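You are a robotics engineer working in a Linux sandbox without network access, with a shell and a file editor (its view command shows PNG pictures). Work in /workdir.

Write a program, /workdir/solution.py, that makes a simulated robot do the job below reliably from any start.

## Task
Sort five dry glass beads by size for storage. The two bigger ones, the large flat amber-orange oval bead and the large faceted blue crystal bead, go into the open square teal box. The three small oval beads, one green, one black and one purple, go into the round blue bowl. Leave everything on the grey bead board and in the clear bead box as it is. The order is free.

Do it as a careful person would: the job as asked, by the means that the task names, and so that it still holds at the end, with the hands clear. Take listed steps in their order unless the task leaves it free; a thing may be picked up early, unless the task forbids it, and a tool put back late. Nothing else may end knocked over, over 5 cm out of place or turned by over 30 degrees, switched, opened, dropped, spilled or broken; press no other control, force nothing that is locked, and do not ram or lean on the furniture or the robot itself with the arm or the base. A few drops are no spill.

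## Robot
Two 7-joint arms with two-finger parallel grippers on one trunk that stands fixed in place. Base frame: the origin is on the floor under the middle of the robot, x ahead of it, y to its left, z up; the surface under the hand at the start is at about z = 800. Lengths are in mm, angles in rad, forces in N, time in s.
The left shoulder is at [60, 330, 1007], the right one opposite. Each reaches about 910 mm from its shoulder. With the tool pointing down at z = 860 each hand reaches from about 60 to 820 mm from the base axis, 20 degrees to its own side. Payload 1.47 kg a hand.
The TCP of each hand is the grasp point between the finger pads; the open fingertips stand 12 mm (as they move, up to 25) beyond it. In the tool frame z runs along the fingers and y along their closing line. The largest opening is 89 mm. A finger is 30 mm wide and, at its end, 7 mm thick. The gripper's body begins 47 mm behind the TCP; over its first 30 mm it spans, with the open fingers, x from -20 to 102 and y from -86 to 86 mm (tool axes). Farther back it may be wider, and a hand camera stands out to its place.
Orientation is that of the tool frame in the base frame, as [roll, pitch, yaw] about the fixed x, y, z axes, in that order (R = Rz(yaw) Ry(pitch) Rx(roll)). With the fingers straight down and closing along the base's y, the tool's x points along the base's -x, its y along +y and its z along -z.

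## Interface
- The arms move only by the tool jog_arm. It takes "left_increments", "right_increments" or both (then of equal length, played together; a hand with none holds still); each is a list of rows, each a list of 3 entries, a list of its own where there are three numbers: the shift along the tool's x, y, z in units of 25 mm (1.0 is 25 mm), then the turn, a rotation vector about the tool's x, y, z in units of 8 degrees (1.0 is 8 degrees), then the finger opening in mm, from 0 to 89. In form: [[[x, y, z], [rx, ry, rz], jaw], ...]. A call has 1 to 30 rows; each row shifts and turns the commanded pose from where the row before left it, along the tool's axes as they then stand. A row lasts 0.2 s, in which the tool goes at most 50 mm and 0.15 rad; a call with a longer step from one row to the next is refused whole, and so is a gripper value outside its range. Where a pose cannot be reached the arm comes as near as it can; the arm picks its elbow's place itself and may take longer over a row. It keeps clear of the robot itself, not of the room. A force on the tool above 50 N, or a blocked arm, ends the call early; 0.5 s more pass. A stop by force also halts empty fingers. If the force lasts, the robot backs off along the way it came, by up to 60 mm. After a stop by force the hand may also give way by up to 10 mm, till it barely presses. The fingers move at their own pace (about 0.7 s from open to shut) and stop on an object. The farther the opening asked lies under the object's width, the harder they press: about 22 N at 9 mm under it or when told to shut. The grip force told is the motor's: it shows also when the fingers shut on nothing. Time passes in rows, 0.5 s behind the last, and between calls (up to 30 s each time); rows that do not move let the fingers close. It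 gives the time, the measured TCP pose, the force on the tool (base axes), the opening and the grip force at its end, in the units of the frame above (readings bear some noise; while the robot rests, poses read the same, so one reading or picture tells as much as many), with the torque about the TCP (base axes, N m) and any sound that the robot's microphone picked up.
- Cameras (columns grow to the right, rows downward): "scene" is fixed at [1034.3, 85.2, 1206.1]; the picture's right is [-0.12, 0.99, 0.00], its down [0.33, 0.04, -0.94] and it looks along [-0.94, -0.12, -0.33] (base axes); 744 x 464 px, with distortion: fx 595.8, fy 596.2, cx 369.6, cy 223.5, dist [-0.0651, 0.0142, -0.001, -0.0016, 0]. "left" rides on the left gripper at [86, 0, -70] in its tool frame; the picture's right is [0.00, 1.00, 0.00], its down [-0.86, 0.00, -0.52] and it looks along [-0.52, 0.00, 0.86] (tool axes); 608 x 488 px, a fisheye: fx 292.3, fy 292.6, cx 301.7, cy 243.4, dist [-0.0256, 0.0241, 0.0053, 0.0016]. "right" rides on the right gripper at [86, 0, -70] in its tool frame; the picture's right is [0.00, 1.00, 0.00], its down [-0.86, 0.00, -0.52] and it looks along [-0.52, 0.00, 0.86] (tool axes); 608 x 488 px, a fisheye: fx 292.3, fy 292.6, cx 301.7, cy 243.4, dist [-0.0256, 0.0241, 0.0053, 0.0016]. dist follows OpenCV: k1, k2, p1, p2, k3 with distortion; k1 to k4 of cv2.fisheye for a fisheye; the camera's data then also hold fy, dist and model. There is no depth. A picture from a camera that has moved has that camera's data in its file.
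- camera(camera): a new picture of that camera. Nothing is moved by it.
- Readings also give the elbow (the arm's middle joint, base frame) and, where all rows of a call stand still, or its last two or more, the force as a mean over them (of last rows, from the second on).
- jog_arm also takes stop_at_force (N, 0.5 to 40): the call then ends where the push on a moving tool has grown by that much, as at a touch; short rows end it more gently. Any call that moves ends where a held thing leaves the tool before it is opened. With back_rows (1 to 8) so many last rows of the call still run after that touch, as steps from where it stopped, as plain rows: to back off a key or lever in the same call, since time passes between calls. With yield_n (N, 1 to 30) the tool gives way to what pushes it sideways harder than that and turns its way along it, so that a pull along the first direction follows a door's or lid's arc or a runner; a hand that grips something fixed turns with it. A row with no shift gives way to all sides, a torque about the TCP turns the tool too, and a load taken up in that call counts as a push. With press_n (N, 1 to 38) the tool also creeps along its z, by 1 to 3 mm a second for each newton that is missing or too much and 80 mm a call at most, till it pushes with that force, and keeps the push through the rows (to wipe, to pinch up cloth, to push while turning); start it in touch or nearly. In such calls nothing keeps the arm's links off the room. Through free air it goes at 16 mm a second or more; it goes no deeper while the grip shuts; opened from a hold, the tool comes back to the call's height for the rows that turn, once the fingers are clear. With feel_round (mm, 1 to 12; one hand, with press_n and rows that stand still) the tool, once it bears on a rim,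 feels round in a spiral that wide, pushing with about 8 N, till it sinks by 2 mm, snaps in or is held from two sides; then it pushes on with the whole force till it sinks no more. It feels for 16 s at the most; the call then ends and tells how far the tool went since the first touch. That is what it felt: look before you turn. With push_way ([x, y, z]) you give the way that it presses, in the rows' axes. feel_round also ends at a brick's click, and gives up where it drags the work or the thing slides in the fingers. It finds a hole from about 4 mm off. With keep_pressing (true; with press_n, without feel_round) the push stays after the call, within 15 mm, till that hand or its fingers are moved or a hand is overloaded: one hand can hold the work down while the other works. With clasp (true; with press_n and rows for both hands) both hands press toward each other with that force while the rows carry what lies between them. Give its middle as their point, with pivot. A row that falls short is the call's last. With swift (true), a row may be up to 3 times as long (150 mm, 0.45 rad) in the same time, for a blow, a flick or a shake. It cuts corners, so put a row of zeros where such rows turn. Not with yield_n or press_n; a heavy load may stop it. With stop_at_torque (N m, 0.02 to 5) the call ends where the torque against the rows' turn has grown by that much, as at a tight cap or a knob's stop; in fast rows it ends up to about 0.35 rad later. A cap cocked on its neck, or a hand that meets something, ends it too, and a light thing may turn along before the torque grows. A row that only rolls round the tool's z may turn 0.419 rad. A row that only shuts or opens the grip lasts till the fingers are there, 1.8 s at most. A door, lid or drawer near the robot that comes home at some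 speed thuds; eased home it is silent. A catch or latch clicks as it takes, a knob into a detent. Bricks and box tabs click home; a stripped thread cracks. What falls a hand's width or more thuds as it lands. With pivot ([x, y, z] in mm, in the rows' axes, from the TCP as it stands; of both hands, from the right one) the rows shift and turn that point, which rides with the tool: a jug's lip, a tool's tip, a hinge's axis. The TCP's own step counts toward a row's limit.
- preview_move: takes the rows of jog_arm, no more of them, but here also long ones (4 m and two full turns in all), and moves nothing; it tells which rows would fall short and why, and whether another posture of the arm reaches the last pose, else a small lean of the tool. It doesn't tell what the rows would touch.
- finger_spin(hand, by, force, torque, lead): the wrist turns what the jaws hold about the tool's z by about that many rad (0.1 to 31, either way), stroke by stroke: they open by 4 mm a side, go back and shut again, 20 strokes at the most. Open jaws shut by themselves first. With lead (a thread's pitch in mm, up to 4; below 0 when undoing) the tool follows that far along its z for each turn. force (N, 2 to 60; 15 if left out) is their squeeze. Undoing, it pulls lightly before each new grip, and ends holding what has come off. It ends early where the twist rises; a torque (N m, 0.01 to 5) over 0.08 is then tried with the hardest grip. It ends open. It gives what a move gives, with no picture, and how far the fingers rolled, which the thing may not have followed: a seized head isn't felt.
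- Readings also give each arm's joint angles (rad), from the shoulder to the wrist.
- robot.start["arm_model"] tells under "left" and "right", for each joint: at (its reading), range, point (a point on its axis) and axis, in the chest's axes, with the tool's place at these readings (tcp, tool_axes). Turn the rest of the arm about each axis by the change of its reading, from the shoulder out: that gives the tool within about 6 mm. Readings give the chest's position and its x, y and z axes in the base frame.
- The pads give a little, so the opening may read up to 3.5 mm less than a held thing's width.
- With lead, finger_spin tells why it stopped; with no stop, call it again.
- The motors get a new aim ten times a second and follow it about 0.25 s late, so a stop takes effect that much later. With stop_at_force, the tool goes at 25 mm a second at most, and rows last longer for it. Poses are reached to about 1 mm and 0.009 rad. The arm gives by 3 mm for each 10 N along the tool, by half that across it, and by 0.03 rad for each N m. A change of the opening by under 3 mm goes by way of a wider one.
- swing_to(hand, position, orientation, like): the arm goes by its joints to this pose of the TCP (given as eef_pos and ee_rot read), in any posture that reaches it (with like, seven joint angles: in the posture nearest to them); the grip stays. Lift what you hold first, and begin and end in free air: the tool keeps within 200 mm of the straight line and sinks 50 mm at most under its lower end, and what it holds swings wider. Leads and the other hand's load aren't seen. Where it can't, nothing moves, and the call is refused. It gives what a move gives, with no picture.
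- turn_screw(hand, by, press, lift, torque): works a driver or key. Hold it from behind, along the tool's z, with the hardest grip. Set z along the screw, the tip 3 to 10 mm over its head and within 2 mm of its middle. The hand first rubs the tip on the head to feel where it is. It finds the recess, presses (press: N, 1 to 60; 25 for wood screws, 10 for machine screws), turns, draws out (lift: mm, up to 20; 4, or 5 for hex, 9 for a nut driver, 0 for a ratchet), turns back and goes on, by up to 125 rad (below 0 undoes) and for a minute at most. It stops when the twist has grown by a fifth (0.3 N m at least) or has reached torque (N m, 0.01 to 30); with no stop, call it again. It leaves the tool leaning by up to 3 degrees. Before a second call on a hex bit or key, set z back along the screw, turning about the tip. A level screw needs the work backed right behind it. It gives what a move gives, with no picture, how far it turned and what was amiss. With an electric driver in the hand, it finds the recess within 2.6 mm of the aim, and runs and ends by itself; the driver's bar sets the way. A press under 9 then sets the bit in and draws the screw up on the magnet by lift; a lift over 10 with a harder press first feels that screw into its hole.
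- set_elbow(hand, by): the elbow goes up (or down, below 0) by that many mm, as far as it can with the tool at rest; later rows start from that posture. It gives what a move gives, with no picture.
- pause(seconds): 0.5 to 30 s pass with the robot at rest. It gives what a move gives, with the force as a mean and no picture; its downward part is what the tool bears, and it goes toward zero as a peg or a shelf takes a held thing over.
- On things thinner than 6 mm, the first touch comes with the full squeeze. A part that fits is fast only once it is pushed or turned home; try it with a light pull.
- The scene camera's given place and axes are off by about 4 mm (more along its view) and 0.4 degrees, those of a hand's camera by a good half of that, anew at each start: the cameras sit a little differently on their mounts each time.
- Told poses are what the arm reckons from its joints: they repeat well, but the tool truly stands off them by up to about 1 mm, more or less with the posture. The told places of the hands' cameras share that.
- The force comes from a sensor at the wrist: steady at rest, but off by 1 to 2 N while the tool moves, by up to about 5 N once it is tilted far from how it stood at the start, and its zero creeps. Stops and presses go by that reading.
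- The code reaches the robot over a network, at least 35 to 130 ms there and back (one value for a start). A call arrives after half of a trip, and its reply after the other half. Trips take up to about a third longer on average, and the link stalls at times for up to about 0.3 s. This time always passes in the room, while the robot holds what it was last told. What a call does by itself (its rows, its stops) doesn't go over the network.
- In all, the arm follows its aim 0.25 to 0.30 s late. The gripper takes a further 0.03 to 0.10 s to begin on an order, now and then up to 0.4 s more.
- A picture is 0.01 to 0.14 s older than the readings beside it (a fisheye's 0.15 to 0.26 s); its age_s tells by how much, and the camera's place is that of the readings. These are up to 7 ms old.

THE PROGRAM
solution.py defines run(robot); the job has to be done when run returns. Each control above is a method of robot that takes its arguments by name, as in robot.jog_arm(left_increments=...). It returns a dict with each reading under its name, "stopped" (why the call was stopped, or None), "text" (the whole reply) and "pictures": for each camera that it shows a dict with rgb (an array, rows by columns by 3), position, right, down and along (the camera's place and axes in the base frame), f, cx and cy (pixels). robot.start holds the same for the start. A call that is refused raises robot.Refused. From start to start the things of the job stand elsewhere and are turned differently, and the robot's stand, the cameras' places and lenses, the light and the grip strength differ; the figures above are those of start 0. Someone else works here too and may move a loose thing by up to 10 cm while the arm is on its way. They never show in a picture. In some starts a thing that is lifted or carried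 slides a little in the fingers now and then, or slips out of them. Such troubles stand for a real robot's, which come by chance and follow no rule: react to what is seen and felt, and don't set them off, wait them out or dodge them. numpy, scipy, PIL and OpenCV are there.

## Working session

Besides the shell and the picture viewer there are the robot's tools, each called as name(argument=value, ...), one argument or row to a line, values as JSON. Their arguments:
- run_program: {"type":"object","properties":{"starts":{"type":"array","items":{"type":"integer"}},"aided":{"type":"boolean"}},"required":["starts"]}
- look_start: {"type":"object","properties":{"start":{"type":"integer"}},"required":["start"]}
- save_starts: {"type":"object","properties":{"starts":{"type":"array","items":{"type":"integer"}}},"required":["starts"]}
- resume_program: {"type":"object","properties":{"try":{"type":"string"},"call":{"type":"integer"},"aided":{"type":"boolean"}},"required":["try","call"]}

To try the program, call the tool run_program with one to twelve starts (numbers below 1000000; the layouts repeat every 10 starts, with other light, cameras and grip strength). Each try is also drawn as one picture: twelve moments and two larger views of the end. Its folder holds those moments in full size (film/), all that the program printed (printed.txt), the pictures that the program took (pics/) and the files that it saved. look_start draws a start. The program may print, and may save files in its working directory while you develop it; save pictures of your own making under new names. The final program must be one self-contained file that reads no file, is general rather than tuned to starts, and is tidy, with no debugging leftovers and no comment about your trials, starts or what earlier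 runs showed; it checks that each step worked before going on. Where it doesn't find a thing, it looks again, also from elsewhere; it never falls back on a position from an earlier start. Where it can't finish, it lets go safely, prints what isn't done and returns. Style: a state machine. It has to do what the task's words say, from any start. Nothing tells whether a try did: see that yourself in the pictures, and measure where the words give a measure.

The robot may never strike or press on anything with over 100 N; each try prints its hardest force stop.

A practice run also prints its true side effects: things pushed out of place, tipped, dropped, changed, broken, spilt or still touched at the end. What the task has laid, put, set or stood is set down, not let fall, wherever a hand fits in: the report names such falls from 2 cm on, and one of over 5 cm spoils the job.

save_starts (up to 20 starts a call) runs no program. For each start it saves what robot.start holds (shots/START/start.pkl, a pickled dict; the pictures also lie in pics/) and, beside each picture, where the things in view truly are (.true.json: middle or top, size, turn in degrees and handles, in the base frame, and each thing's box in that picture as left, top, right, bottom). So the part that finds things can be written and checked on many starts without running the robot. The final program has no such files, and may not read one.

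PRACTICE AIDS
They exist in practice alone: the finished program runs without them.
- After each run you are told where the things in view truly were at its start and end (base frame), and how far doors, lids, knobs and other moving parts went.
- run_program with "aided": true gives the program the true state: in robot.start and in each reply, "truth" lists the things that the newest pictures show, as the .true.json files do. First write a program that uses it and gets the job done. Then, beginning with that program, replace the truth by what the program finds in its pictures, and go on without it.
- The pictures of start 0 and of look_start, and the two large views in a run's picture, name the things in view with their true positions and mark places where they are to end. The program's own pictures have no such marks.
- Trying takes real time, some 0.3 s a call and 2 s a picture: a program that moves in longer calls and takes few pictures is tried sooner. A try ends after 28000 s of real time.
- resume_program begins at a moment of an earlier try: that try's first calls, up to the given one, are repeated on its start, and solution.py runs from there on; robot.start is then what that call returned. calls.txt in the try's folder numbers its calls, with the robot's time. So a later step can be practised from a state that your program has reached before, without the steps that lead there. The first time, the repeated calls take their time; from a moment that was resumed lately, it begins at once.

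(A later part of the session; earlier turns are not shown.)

View /workdir/view/a.png

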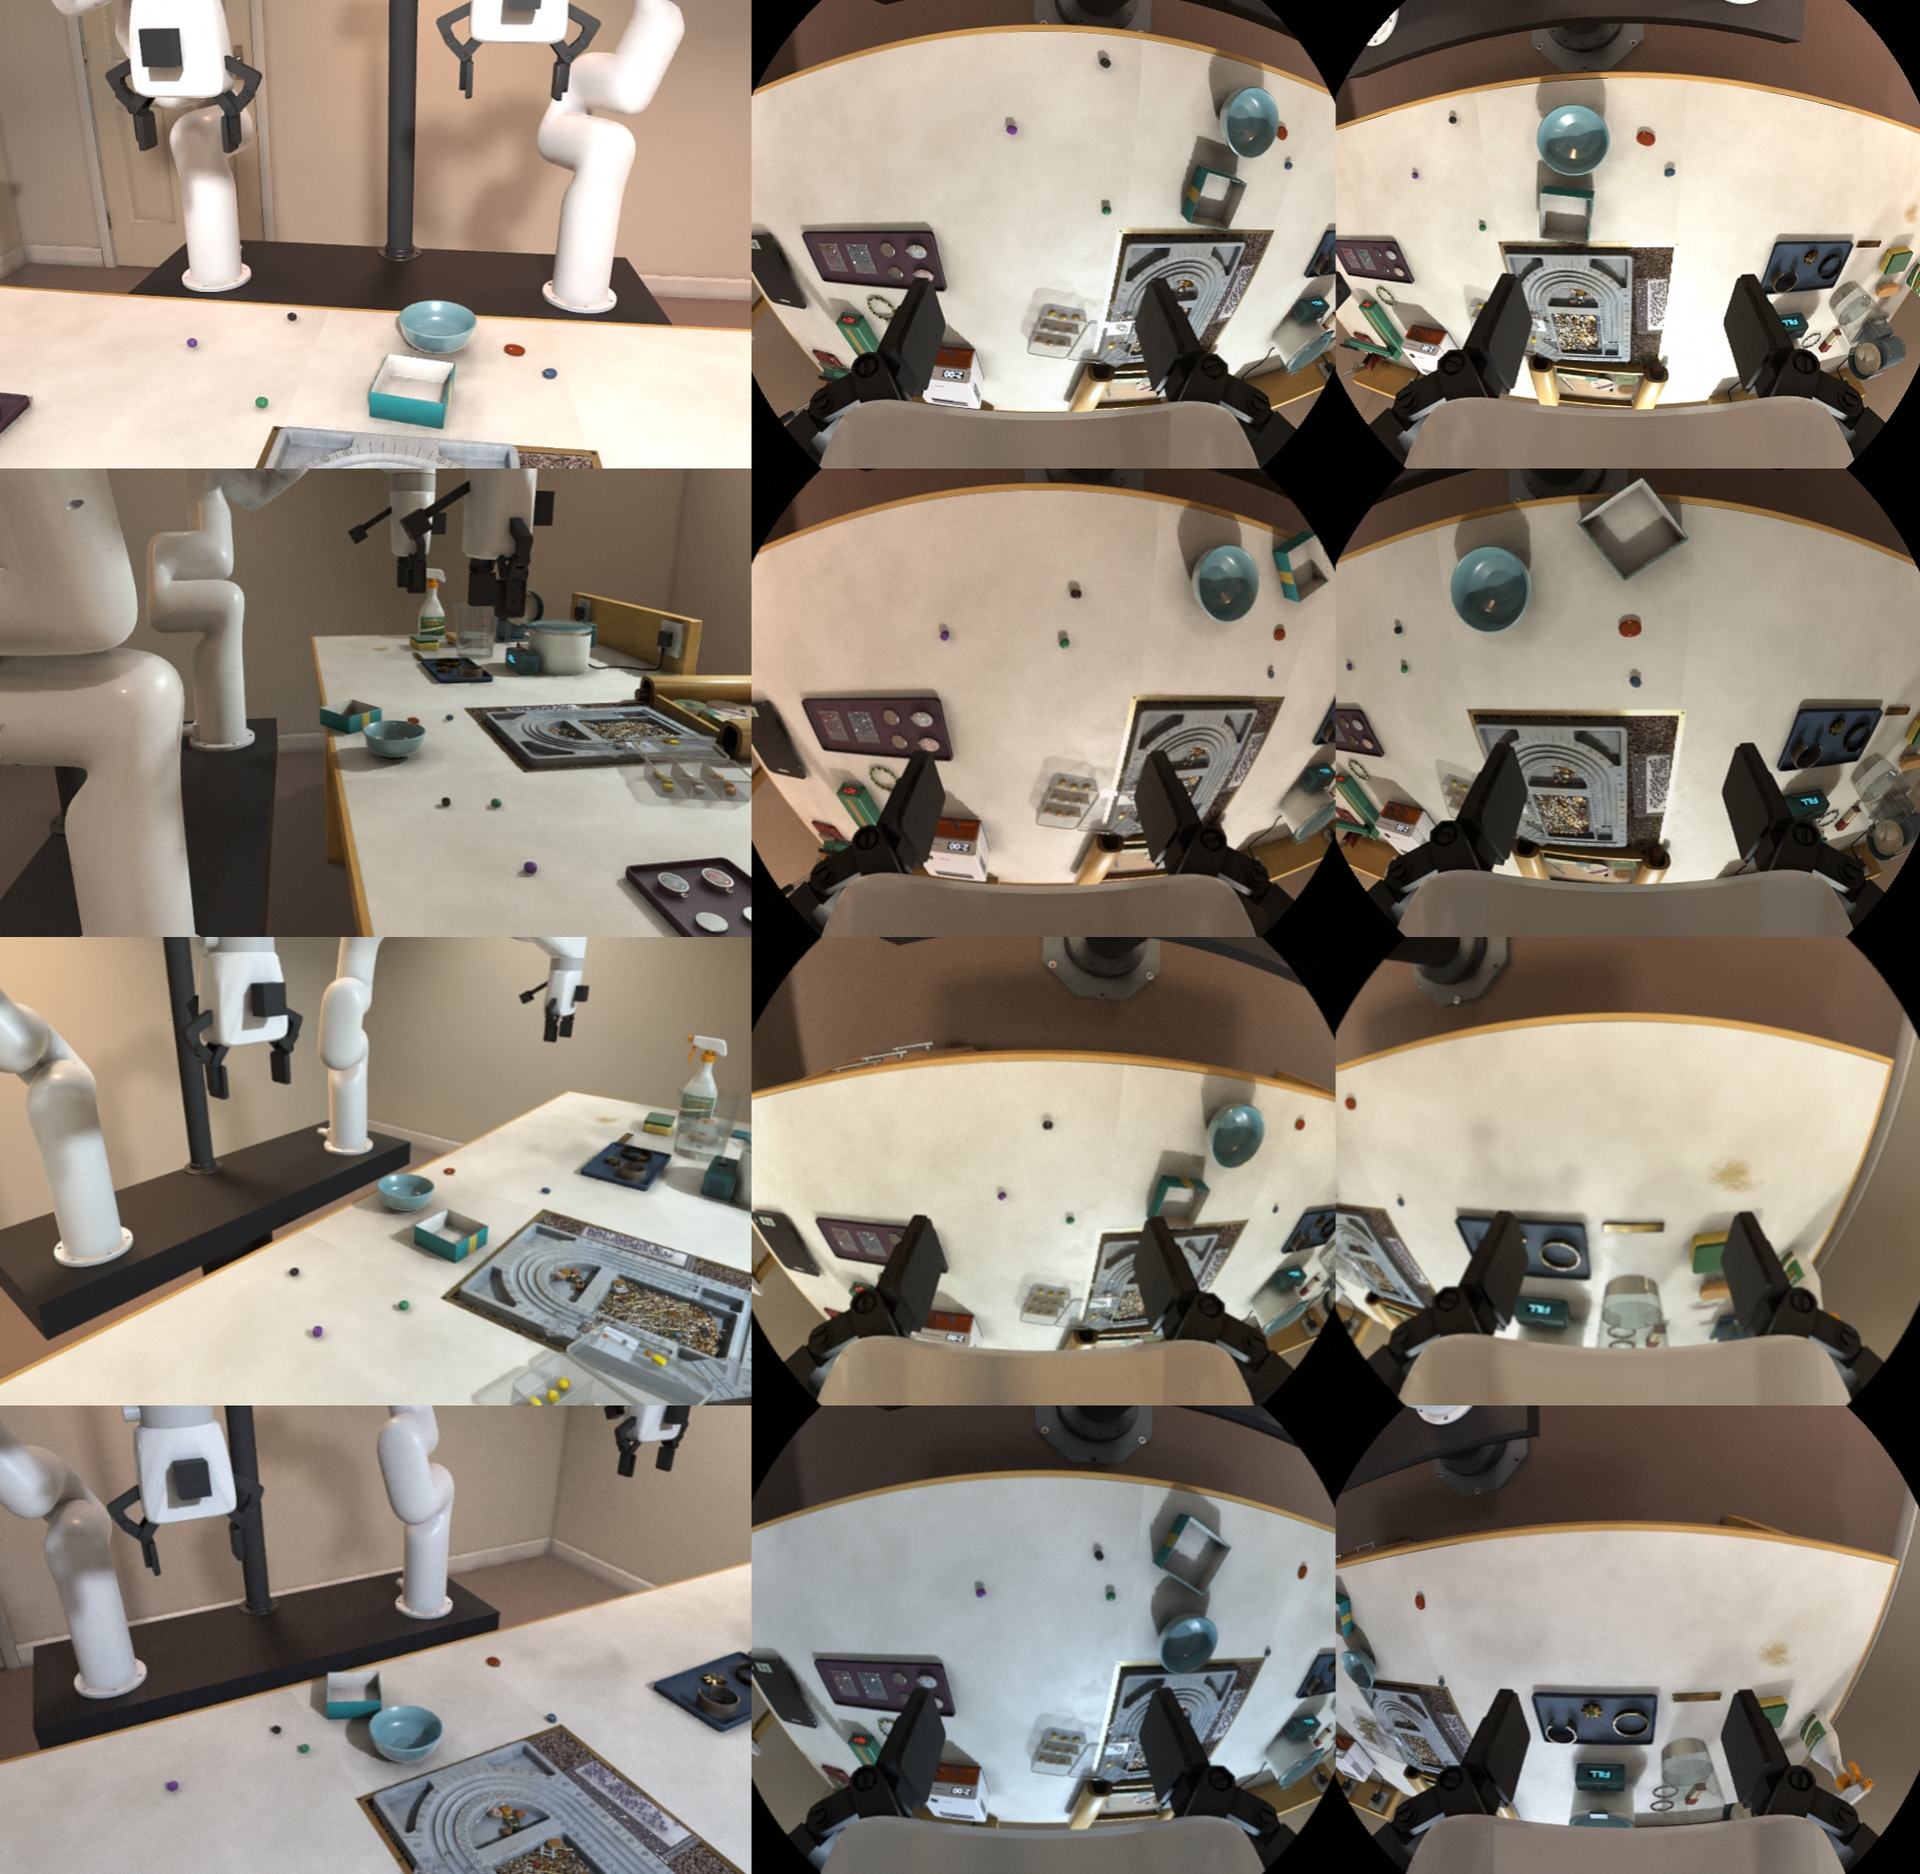

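View /workdir/view/b.png

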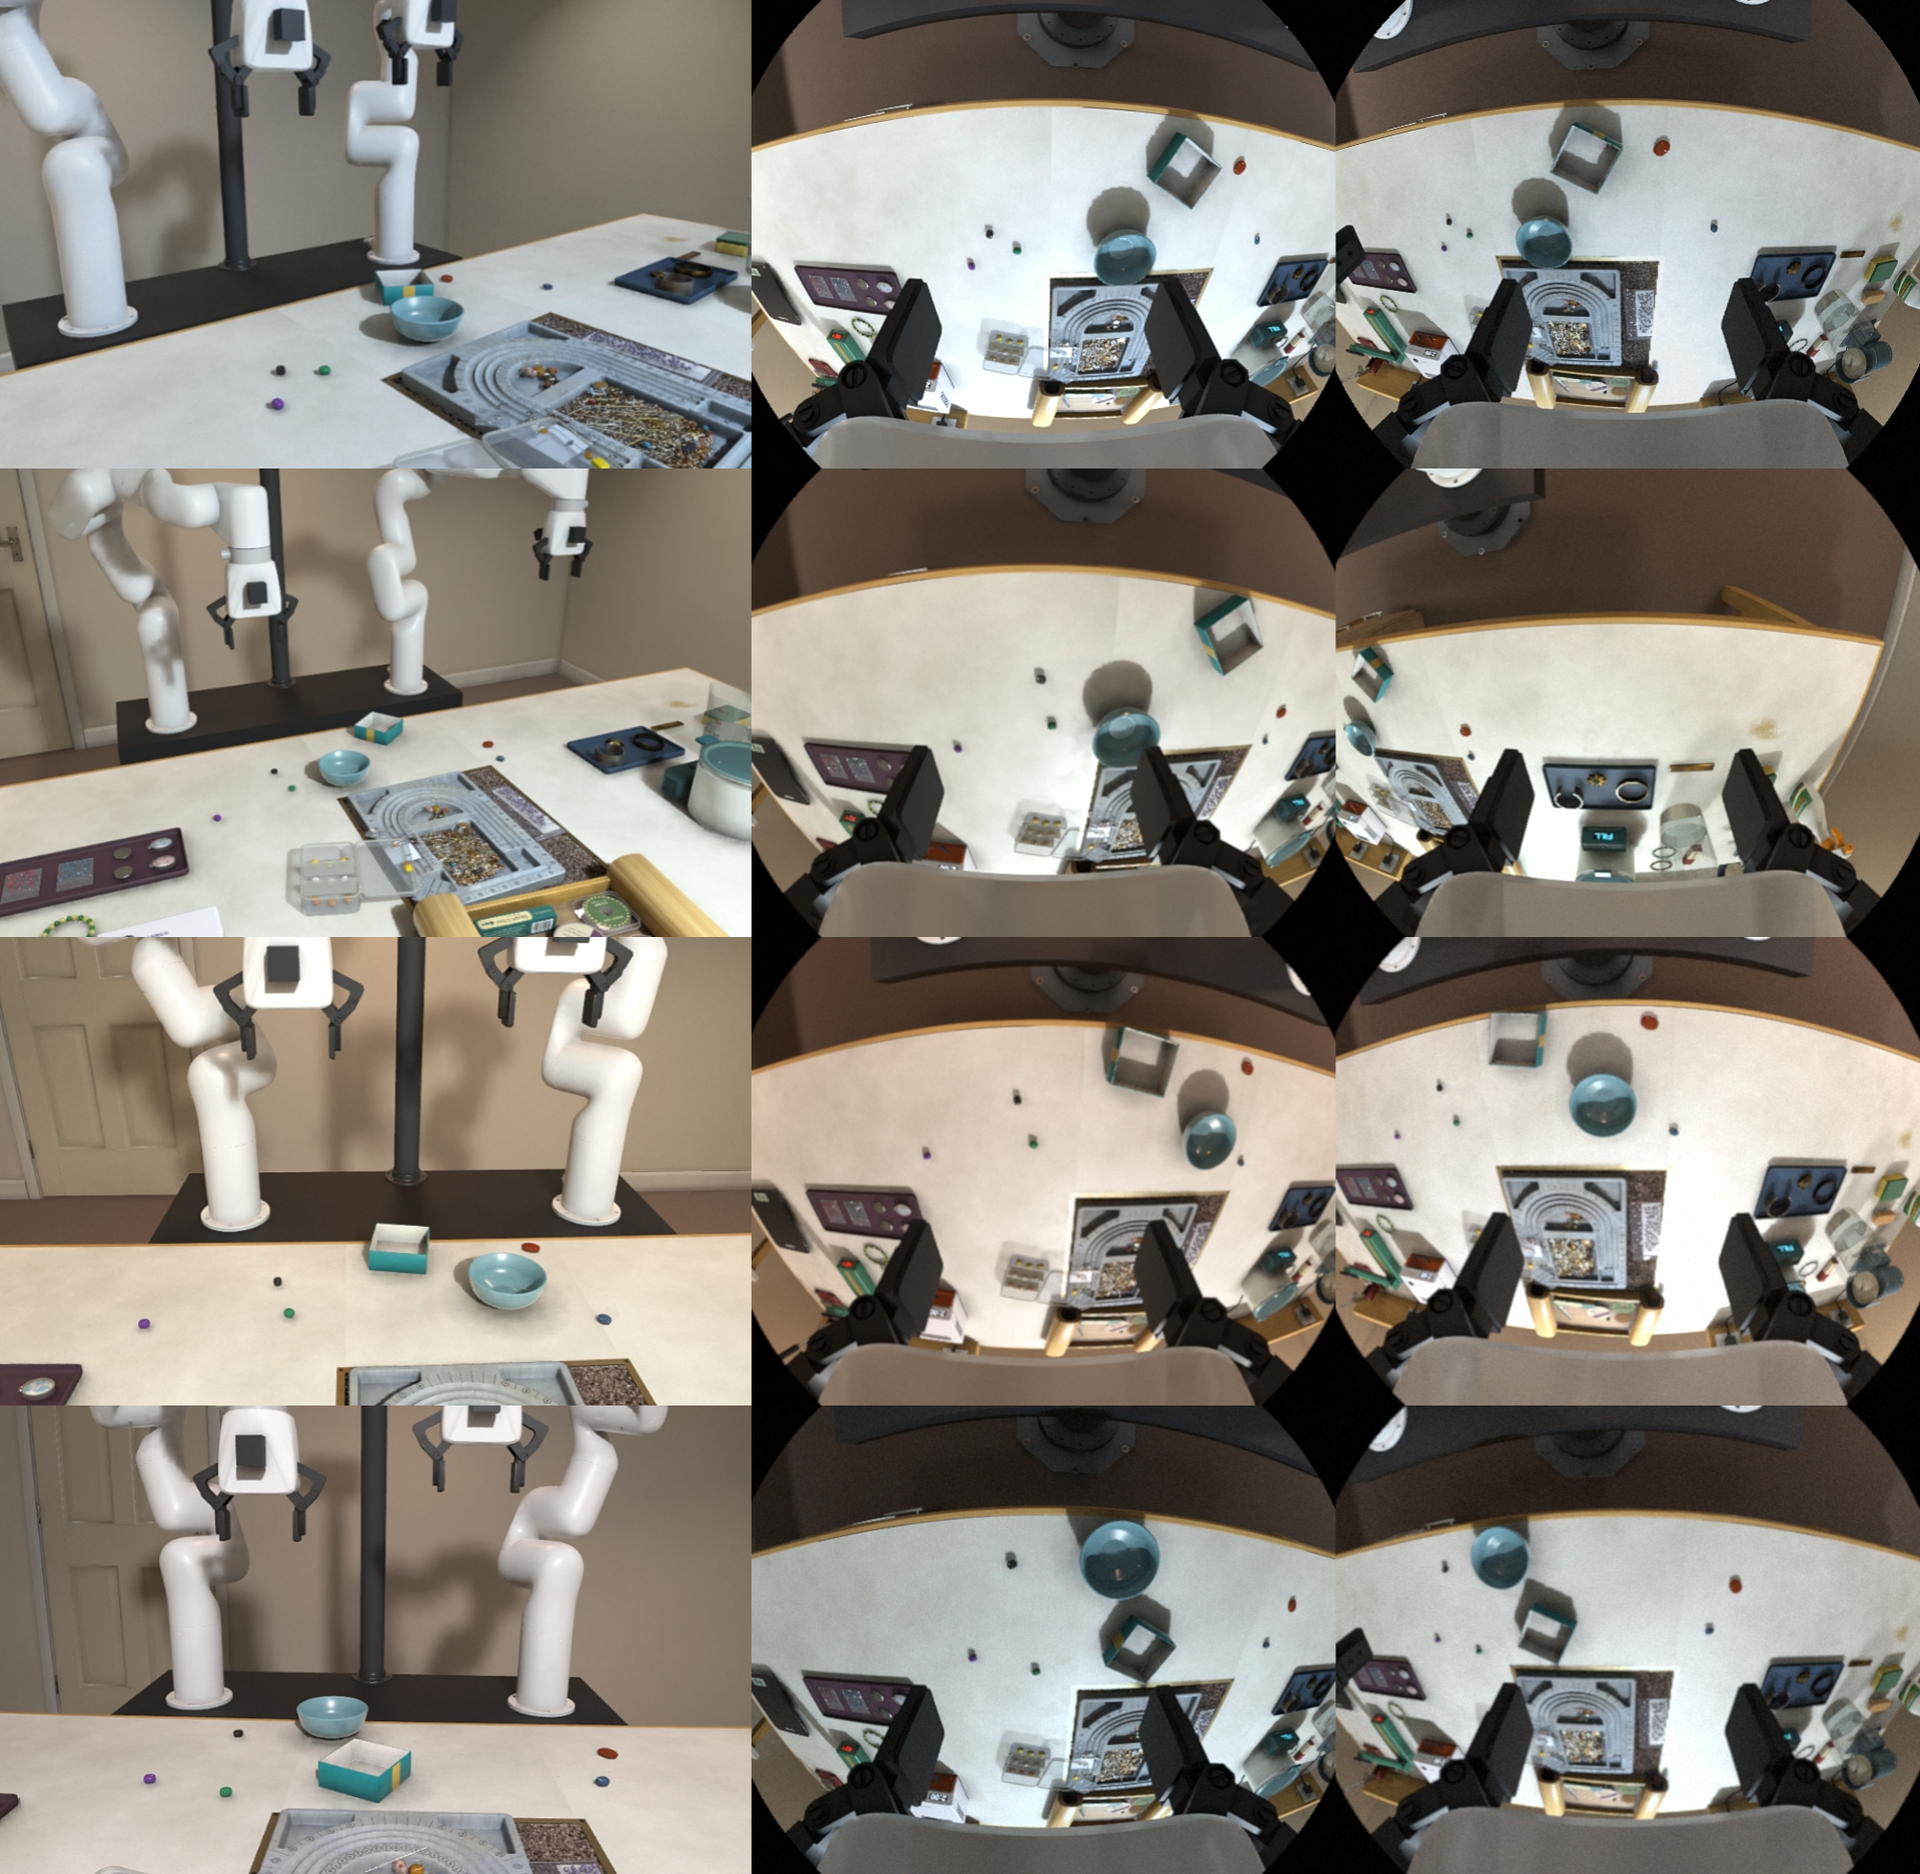

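View /workdir/view/c.png

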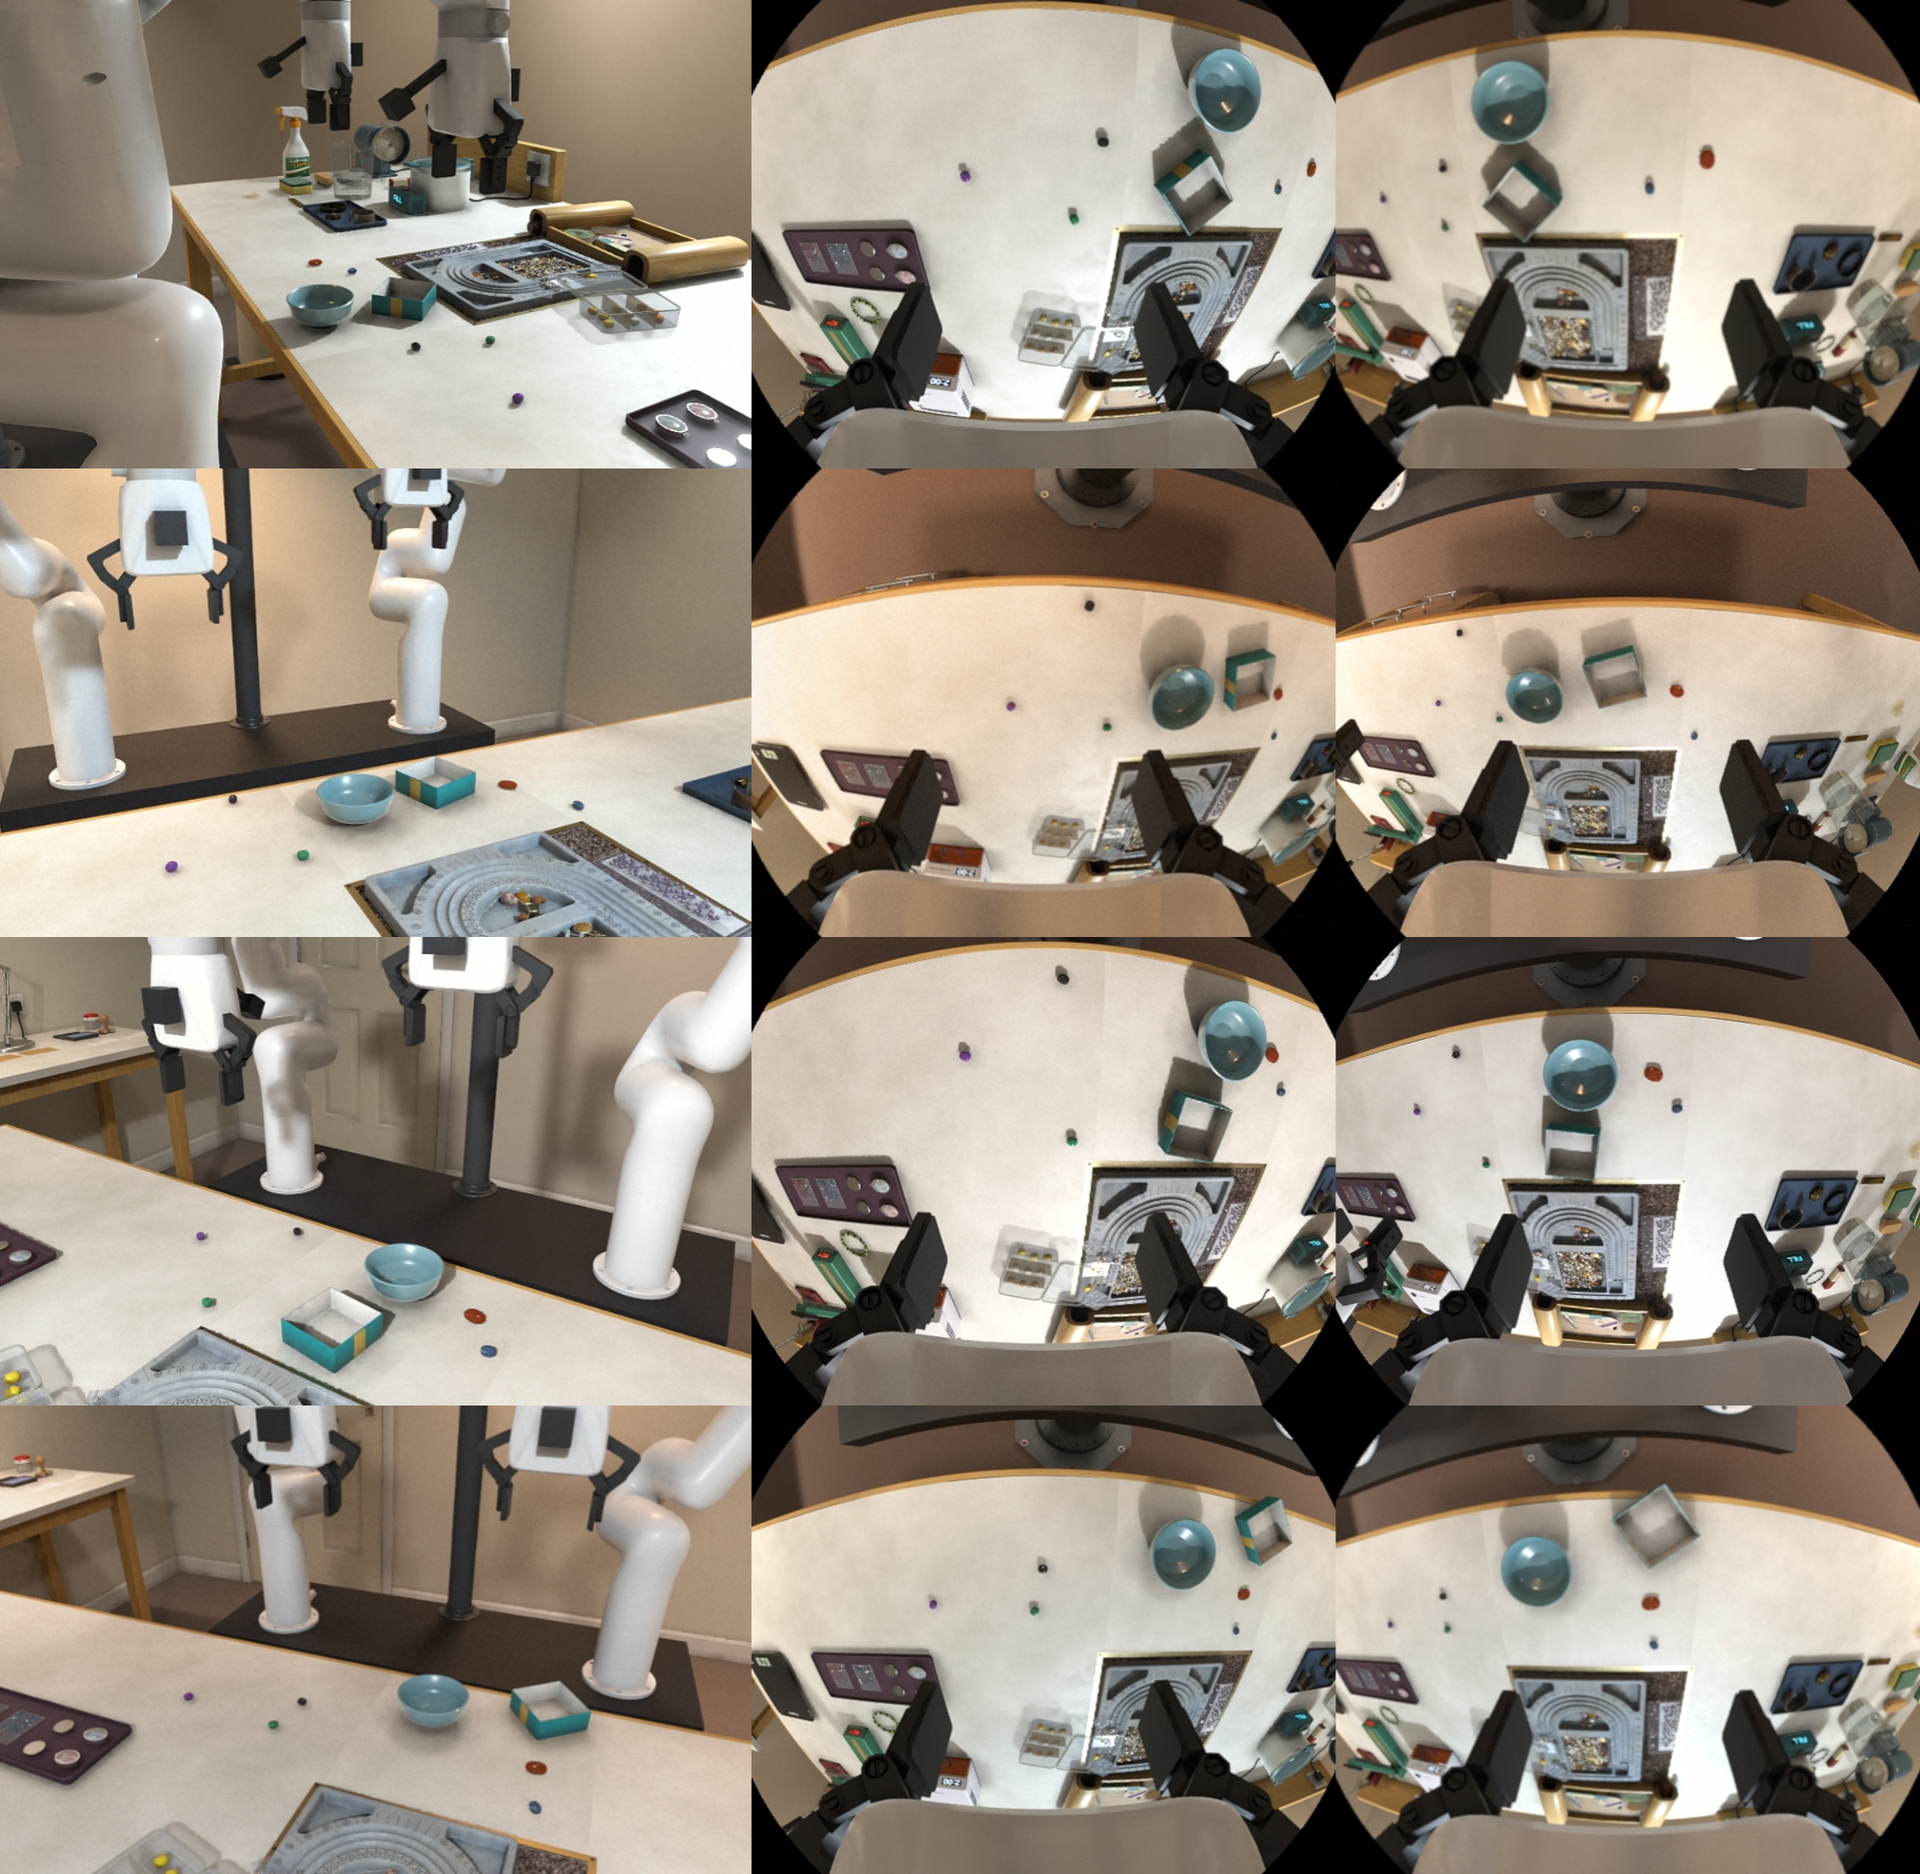

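```bash
cd /workdir; python3 - <<'EOF'
import pickle
for s in range(20):
    d=pickle.load(open(f'shots/{s}/start.pkl','rb'))
    print(s,d['left_eef_pos'],d['left_joint angles'],d['right_eef_pos'],d['right_joint angles'], d['pictures']['left']['f'],d['pictures']['left']['rgb'].shape,d['pictures']['scene']['f'],d['pictures']['scene']['model'])
EOF
cat > solution.py <<'EOF'
import math, pickle
import numpy as np
from scipy.spatial.transform import Rotation as Rot

def down(psi):
    return Rot.from_euler('z', psi) * Rot.from_matrix(np.diag([-1.0, 1.0, -1.0]))

class R:
    def __init__(s, robot):
        s.robot = robot; s.last = robot.start; s.jaw = {'left': 89, 'right': 89}; s.log = []
    def pose(s, h):
        return np.array(s.last[h + '_eef_pos'], float), Rot.from_euler('xyz', s.last[h + '_ee_rot'])
    def move(s, h, p=None, psi=None, jaw=None, step=35, hold=0, **kw):
        p0, r0 = s.pose(h)
        p = p0 if p is None else np.array(p, float)
        r1 = r0 if psi is None else down(psi)
        if jaw is not None: s.jaw[h] = jaw
        rv = (r0.inv() * r1).as_rotvec()
        n = max(1, math.ceil(np.linalg.norm(p - p0) / step), math.ceil(np.linalg.norm(rv) / 0.14))
        rows = []
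        for i in range(n):
            r = r0 * Rot.from_rotvec(rv * i / n)
            rows.append([(r.inv().apply((p - p0) / n) / 25).tolist(), (rv / n / math.radians(8)).tolist(), s.jaw[h]])
        rows += [[[0, 0, 0], [0, 0, 0], s.jaw[h]]] * hold
        s.last = s.robot.jog_arm(**{h + '_increments': rows}, **kw)
        L = s.last
        print('move', h, np.round(p, 1), psi, '->', L['t'], L[h + '_eef_pos'], L[h + '_ee_rot'], L[h + '_ft_force'], L[h + '_gripper_width'], L[h + '_gripper_force'], L[h + '_joint angles'], L['stopped'], list(L.get('pictures', {})))
        return L
    def pic(s, cam, tag):
        r = s.robot.camera(camera=cam)
        s.log.append((tag, cam, r))
        return r

def run(robot):
    r = R(robot)
    T = robot.start['truth']
    print(T if not isinstance(T, dict) else T.keys())
    things = T if isinstance(T, list) else T['things']
    get = lambda n: [t for t in things if t['name'] == n]
    L = r.move('left', (400, 420, 1050), 0)
    print(L.keys()); print(L['text'])
    q = r.pic('left', 'park'); print(q.keys()); print(q['text'])
    bowl = np.array(get('bead bowl')[0]['centre']); box = np.array(get('gift box')[0]['centre'])
    print(robot.preview_move(right_increments=[[[0, 0, 0], [0, 0, -90 / 8], 89]]))
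    print(robot.preview_move(right_increments=[[[0, 0, 0], [0, 0, 170 / 8], 89]])['text'])
    for hand, dest, beads in (('right', bowl, get('oval bead')), ('left', box, get('flat oval glass bead') + get('faceted crystal bead'))):
        for i, b in enumerate(beads):
            c = np.array(b['centre']); psi = math.radians(b['yaw'])
            lo = -math.radians(160) if hand == 'right' else -math.radians(20)
            psi = (psi - lo) % math.pi + lo
            r.move(hand, (c[0], c[1], 900), psi, jaw=b['size'][1] + 18)
            r.pic(hand, 'hover900')
            r.move(hand, (c[0], c[1], 850), psi)
            r.pic(hand, 'hover850')
            r.move(hand, (c[0], c[1], 832), psi)
            L = r.move(hand, (c[0], c[1], 820), psi, step=1.5, stop_at_force=3)
            print(L['text'])
            z = L[hand + '_eef_pos'][2]
            r.move(hand, (c[0], c[1], z + 2), psi)
            r.pic(hand, 'down')
            r.move(hand, jaw=0, hold=2)
            r.move(hand, (c[0], c[1], 885), psi, step=15)
            r.pic(hand, 'lifted')
            d = dest + np.array([0, 0, 0]) if hand == 'right' else dest + np.array([0, 16 * (2 * i - 1), 0])
            r.move(hand, (d[0], d[1], 885), 0, step=25)
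            r.pic(hand, 'over')
            r.move(hand, (d[0], d[1], 850), 0, step=15)
            L = r.move(hand, (d[0], d[1], 822), 0, step=2, stop_at_force=2.5)
            z = L[hand + '_eef_pos'][2]
            r.move(hand, (d[0], d[1], z + 1.5), 0)
            r.pic(hand, 'set')
            r.move(hand, jaw=L[hand + '_gripper_width'] + 8, hold=1)
            r.move(hand, (d[0], d[1], 885), 0, step=15)
            r.move(hand, jaw=80, hold=1)
            r.pic(hand, 'after')
        if hand == 'right':
            r.move('right', (400, -420, 1050), 0)
    pickle.dump(r.log, open('log.pkl', 'wb'))
EOF
```

```text
0 [358.7, 156.4, 1134.4] [1.052, -0.463, -0.38, 1.963, -0.166, 1.611, -2.438] [419.2, -195.8, 1079.8] [1.415, -0.524, -0.806, 2.026, -0.372, 1.499, -2.433] 292.3 (488, 608, 3) 595.8 radial
1 [410.0, 213.9, 1056.0] [1.459, -0.656, -0.841, 2.133, -0.475, 1.491, -2.368] [432.6, -164.6, 1069.5] [1.445, -0.398, -0.843, 1.99, -0.297, 1.431, -2.457] 292.3 (488, 608, 3) 594.1 radial
2 [450.6, 668.0, 1031.8] [-0.522, 0.131, -0.208, 1.7, 0.028, 1.312, 2.409] [403.8, -225.5, 1068.8] [1.129, -0.534, -0.635, 2.133, -0.309, 1.459, -2.543] 292.3 (488, 608, 3) 524.5 radial
3 [352.4, 603.8, 1087.0] [-0.73, -0.265, -0.021, 1.972, -0.003, 1.431, 2.393] [417.6, -200.6, 1085.3] [1.407, -0.534, -0.798, 2.019, -0.374, 1.518, -2.435] 292.3 (488, 608, 3) 603.5 radial
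4 [370.5, 127.0, 1148.0] [0.866, -0.335, -0.222, 1.848, -0.073, 1.621, -2.491] [366.1, -136.3, 1103.9] [1.002, -0.41, -0.339, 2.023, -0.133, 1.51, -2.445] 292.3 (488, 608, 3) 539.6 radial
5 [352.9, 603.2, 1111.4] [-0.627, -0.255, -0.105, 1.89, -0.026, 1.504, 2.416] [431.7, -168.2, 1058.0] [1.461, -0.426, -0.86, 2.032, -0.325, 1.405, -2.44] 292.3 (488, 608, 3) 603.5 radial
6 [374.1, 114.4, 1158.8] [0.887, -0.291, -0.225, 1.778, -0.065, 1.648, -2.477] [346.7, -182.8, 1116.1] [1.115, -0.585, -0.438, 2.082, -0.236, 1.597, -2.402] 292.3 (488, 608, 3) 603.5 radial
7 [361.7, 151.1, 1148.9] [1.093, -0.435, -0.403, 1.897, -0.166, 1.648, -2.429] [368.7, -132.2, 1083.2] [0.991, -0.405, -0.335, 2.079, -0.131, 1.449, -2.443] 292.3 (488, 608, 3) 603.5 radial
8 [411.3, 212.4, 1082.6] [1.374, -0.576, -0.775, 2.053, -0.391, 1.525, -2.436] [443.1, -132.5, 1052.5] [1.002, -0.187, -0.478, 1.97, -0.087, 1.339, -2.594] 292.3 (488, 608, 3) 603.5 radial
9 [366.0, 138.5, 1142.8] [1.162, -0.414, -0.447, 1.89, -0.175, 1.628, -2.403] [415.3, -203.8, 1064.1] [1.398, -0.56, -0.806, 2.089, -0.396, 1.47, -2.424] 292.3 (488, 608, 3) 603.5 radial
10 [363.5, 145.1, 1129.9] [1.1, -0.436, -0.408, 1.953, -0.168, 1.592, -2.421] [440.3, -144.0, 1055.0] [1.454, -0.312, -0.864, 1.984, -0.243, 1.372, -2.477] 292.3 (488, 608, 3) 591.3 radial
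11 [345.0, 185.6, 1109.5] [1.093, -0.595, -0.426, 2.11, -0.234, 1.583, -2.412] [372.1, -122.0, 1099.2] [1.023, -0.368, -0.347, 2.005, -0.124, 1.487, -2.433] 292.3 (488, 608, 3) 566.7 radial
12 [353.6, 168.6, 1114.3] [1.148, -0.541, -0.454, 2.056, -0.229, 1.581, -2.393] [437.3, -234.2, 1065.6] [1.546, -0.663, -0.948, 2.037, -0.524, 1.536, -2.407] 292.3 (488, 608, 3) 541.0 radial
13 [369.1, 130.1, 1133.6] [0.93, -0.363, -0.276, 1.908, -0.096, 1.583, -2.47] [355.3, -163.5, 1107.0] [1.042, -0.51, -0.386, 2.075, -0.183, 1.543, -2.433] 292.3 (488, 608, 3) 529.3 radial
14 [449.6, 668.9, 1032.3] [-0.515, 0.131, -0.218, 1.7, 0.03, 1.314, 2.403] [361.5, -147.8, 1084.6] [1.005, -0.459, -0.354, 2.112, -0.157, 1.466, -2.442] 292.3 (488, 608, 3) 578.1 radial
15 [412.4, 209.9, 1092.0] [0.649, -0.368, -0.258, 2.035, -0.091, 1.468, -2.724] [346.5, -182.9, 1123.2] [1.108, -0.576, -0.429, 2.058, -0.229, 1.618, -2.409] 292.3 (488, 608, 3) 578.9 radial
16 [373.4, 118.1, 1131.2] [0.899, -0.325, -0.241, 1.887, -0.077, 1.571, -2.471] [440.5, -257.4, 1093.8] [1.504, -0.66, -0.923, 1.958, -0.511, 1.611, -2.466] 292.3 (488, 608, 3) 603.5 radial
17 [431.6, 166.1, 1072.5] [1.339, -0.367, -0.766, 1.99, -0.255, 1.428, -2.501] [368.0, -133.8, 1108.4] [0.986, -0.396, -0.326, 2.0, -0.124, 1.52, -2.45] 292.3 (488, 608, 3) 596.5 radial
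18 [405.3, 223.7, 1096.8] [1.482, -0.677, -0.806, 2.025, -0.473, 1.618, -2.367] [376.6, -106.6, 1099.6] [0.99, -0.319, -0.307, 1.97, -0.096, 1.477, -2.436] 292.3 (488, 608, 3) 566.5 radial
19 [408.9, 216.3, 1084.5] [0.644, -0.393, -0.264, 2.075, -0.099, 1.447, -2.728] [417.8, -197.7, 1071.9] [1.412, -0.536, -0.81, 2.054, -0.38, 1.482, -2.431] 292.3 (488, 608, 3) 559.4 radial
```

run_program(
  starts=[0],
  aided=true,
)

```text
start 0: the program ran to its end; ended at 128 s after 110 calls; force stops 0; side effects: none; picture: runs/002_start0/film.png
truly, at the start (base frame, mm): faceted crystal bead middle [406.0, 224.0, 807.0], turned -72.0 degrees; gift box middle [476.0, 62.0, 816.0], turned 172.0 degrees; flat oval glass bead middle [358.0, 185.0, 804.0], turned -109.0 degrees; oval bead middle [506.0, -104.0, 805.0], turned 80.0 degrees; bead bowl middle [352.0, 85.0, 821.0], turned 114.0 degrees; oval bead middle [307.0, -120.0, 805.0], turned -124.0 degrees; oval bead middle [394.0, -232.0, 805.0], turned -117.0 degrees; resin pendant middle [575.0, -397.0, 808.0], turned -90.0 degrees; resin pendant middle [625.0, -397.0, 808.0], turned -90.0 degrees; packet of two rings middle [686.0, -61.0, 817.0], turned -138.0 degrees; pewter blank middle [575.0, -455.0, 806.0], turned -90.0 degrees; small bag of spacers middle [719.0, -45.0, 818.0], turned 180.0 degrees; pewter blank middle [625.0, -455.0, 806.0], turned -90.0 degrees; flower glass bead middle [644.0, 54.0, 808.0], turned 18.0 degrees; hinged bead box middle [759.0, -169.0, 815.0], turned -106.0 degrees; foil glass bead middle [648.0, 68.0, 809.0], turned -98.0 degrees
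truly, at the end (base frame, mm): faceted crystal bead middle [481.0, 91.0, 812.0], turned 174.0 degrees; gift box middle [477.0, 62.0, 816.0], turned 174.0 degrees; flat oval glass bead middle [481.0, 52.0, 808.0], turned 176.0 degrees; oval bead middle [353.0, 85.0, 812.0], turned 180.0 degrees; bead bowl middle [352.0, 85.0, 821.0], turned 114.0 degrees; oval bead middle [332.0, 90.0, 812.0], turned 67.0 degrees; oval bead middle [339.0, 71.0, 813.0], turned -42.0 degrees; flower glass bead middle [644.0, 54.0, 808.0], turned 18.0 degrees; foil glass bead middle [648.0, 68.0, 809.0], turned -98.0 degrees; bronze coin bead middle [664.0, 65.0, 806.0], turned -115.0 degrees; small heart bead middle [667.0, 51.0, 809.0], turned -20.0 degrees; oval clasp middle [716.0, 83.0, 813.0], turned -85.0 degrees; bead board middle [720.0, 50.0, 808.0], turned -90.0 degrees; crystal slider bead middle [722.0, 67.0, 814.0], turned -136.0 degrees; packet of two rings middle [686.0, -61.0, 817.0], turned -138.0 degrees; tangle of findings middle [730.0, 71.0, 807.0], turned -90.0 degrees
419.4, 1051.9]
right_ee_rot: [-3.141, 0.0, -3.138]
right_ft_force: [-0.3, 0.3, -0.2]
right_ft_torque: [-0.06, -0.06, 0.0]
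right_gripper_width: 79.6
right_gripper_force: 0.1
right_joint angles: [0.916, -0.752, -0.831, 2.18, -0.529, 1.531, -2.88]
right_elbow: [-14.9, -492.0, 1244.8]
left joints allow a turn about the tool's z of: [2.793, -4.014]
chest position: [0.2, 0.1, 1007.0]
chest axes: [[1.0, 0.0, 0.0], [0.0, 1.0, 0.0], [0.0, 0.0, 1.0]]
stopped in row 8 (left hand): the force on the tool changed by as much as was asked; the commanded pose now lies on the row's line, as far along as the tool got
move left [406.  224.  826.4] 1.8849555921538759 -> 112.8 [405.1, 224.4, 826.2] [3.14, -0.007, -1.252] [0.3, 0.2, 0.1] 40.0 0.1 [0.682, -0.119, -0.396, 2.621, -0.068, 0.628, -0.908] None []
move left [405.1 224.4 826.2] None -> 114.7 [405.0, 224.4, 826.2] [3.14, -0.007, -1.252] [0.2, 0.2, 0.3] 12.0 22.3 [0.682, -0.119, -0.394, 2.621, -0.068, 0.628, -0.908] None []
move left [406. 224. 885.] 1.8849555921538759 -> 116.1 [406.1, 224.0, 885.3] [-3.138, -0.002, -1.251] [0.1, 0.1, -0.3] 12.0 21.8 [0.66, -0.265, -0.358, 2.552, -0.126, 0.84, -0.855] None []
move left [476.  78. 885.] 0 -> 119.9 [475.5, 77.3, 884.7] [-3.14, -0.002, 3.135] [0.2, 0.3, 0.1] 12.0 22.1 [0.803, 0.159, -0.265, 2.103, 0.056, 0.888, -2.644] None []
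move left [476.  78. 850.] 0 -> 121.3 [475.8, 78.2, 849.1] [3.14, 0.004, -3.139] [-0.1, 0.2, 0.2] 12.0 22.3 [0.792, 0.216, -0.253, 2.145, 0.072, 0.787, -2.644] None []
move left [476.  78. 822.] 0 -> 122.5 [476.1, 78.2, 849.1] [3.14, 0.002, -3.139] [0.1, -0.1, 0.7] 12.0 22.0 [0.791, 0.218, -0.253, 2.142, 0.072, 0.789, -2.644] stopped in row 3 (left hand): the force on the tool changed by as much as was asked; the commanded pose now lies on the row's line, as far along as the tool got []
move left [476.   78.  850.6] 0 -> 123.4 [476.3, 77.9, 850.2] [3.14, 0.002, -3.139] [-0.2, 0.1, 0.2] 12.0 22.1 [0.791, 0.216, -0.253, 2.142, 0.072, 0.792, -2.644] None []
move left [476.3  77.9 850.2] None -> 124.8 [476.0, 77.9, 850.2] [3.14, -0.002, 3.141] [0.1, 0.1, 0.4] 19.6 0.0 [0.789, 0.216, -0.251, 2.138, 0.073, 0.796, -2.651] None []
move left [476.  78. 885.] 0 -> 126.1 [476.0, 77.7, 885.4] [3.14, -0.002, 3.141] [-0.1, 0.0, 0.1] 19.6 0.0 [0.785, 0.157, -0.25, 2.101, 0.049, 0.89, -2.634] None []
move left [476.   77.7 885.4] None -> 127.6 [476.1, 77.7, 885.5] [3.14, -0.002, 3.141] [0.0, -0.4, 0.3] 80.4 0.0 [0.785, 0.159, -0.25, 2.1, 0.049, 0.892, -2.634] None []
```

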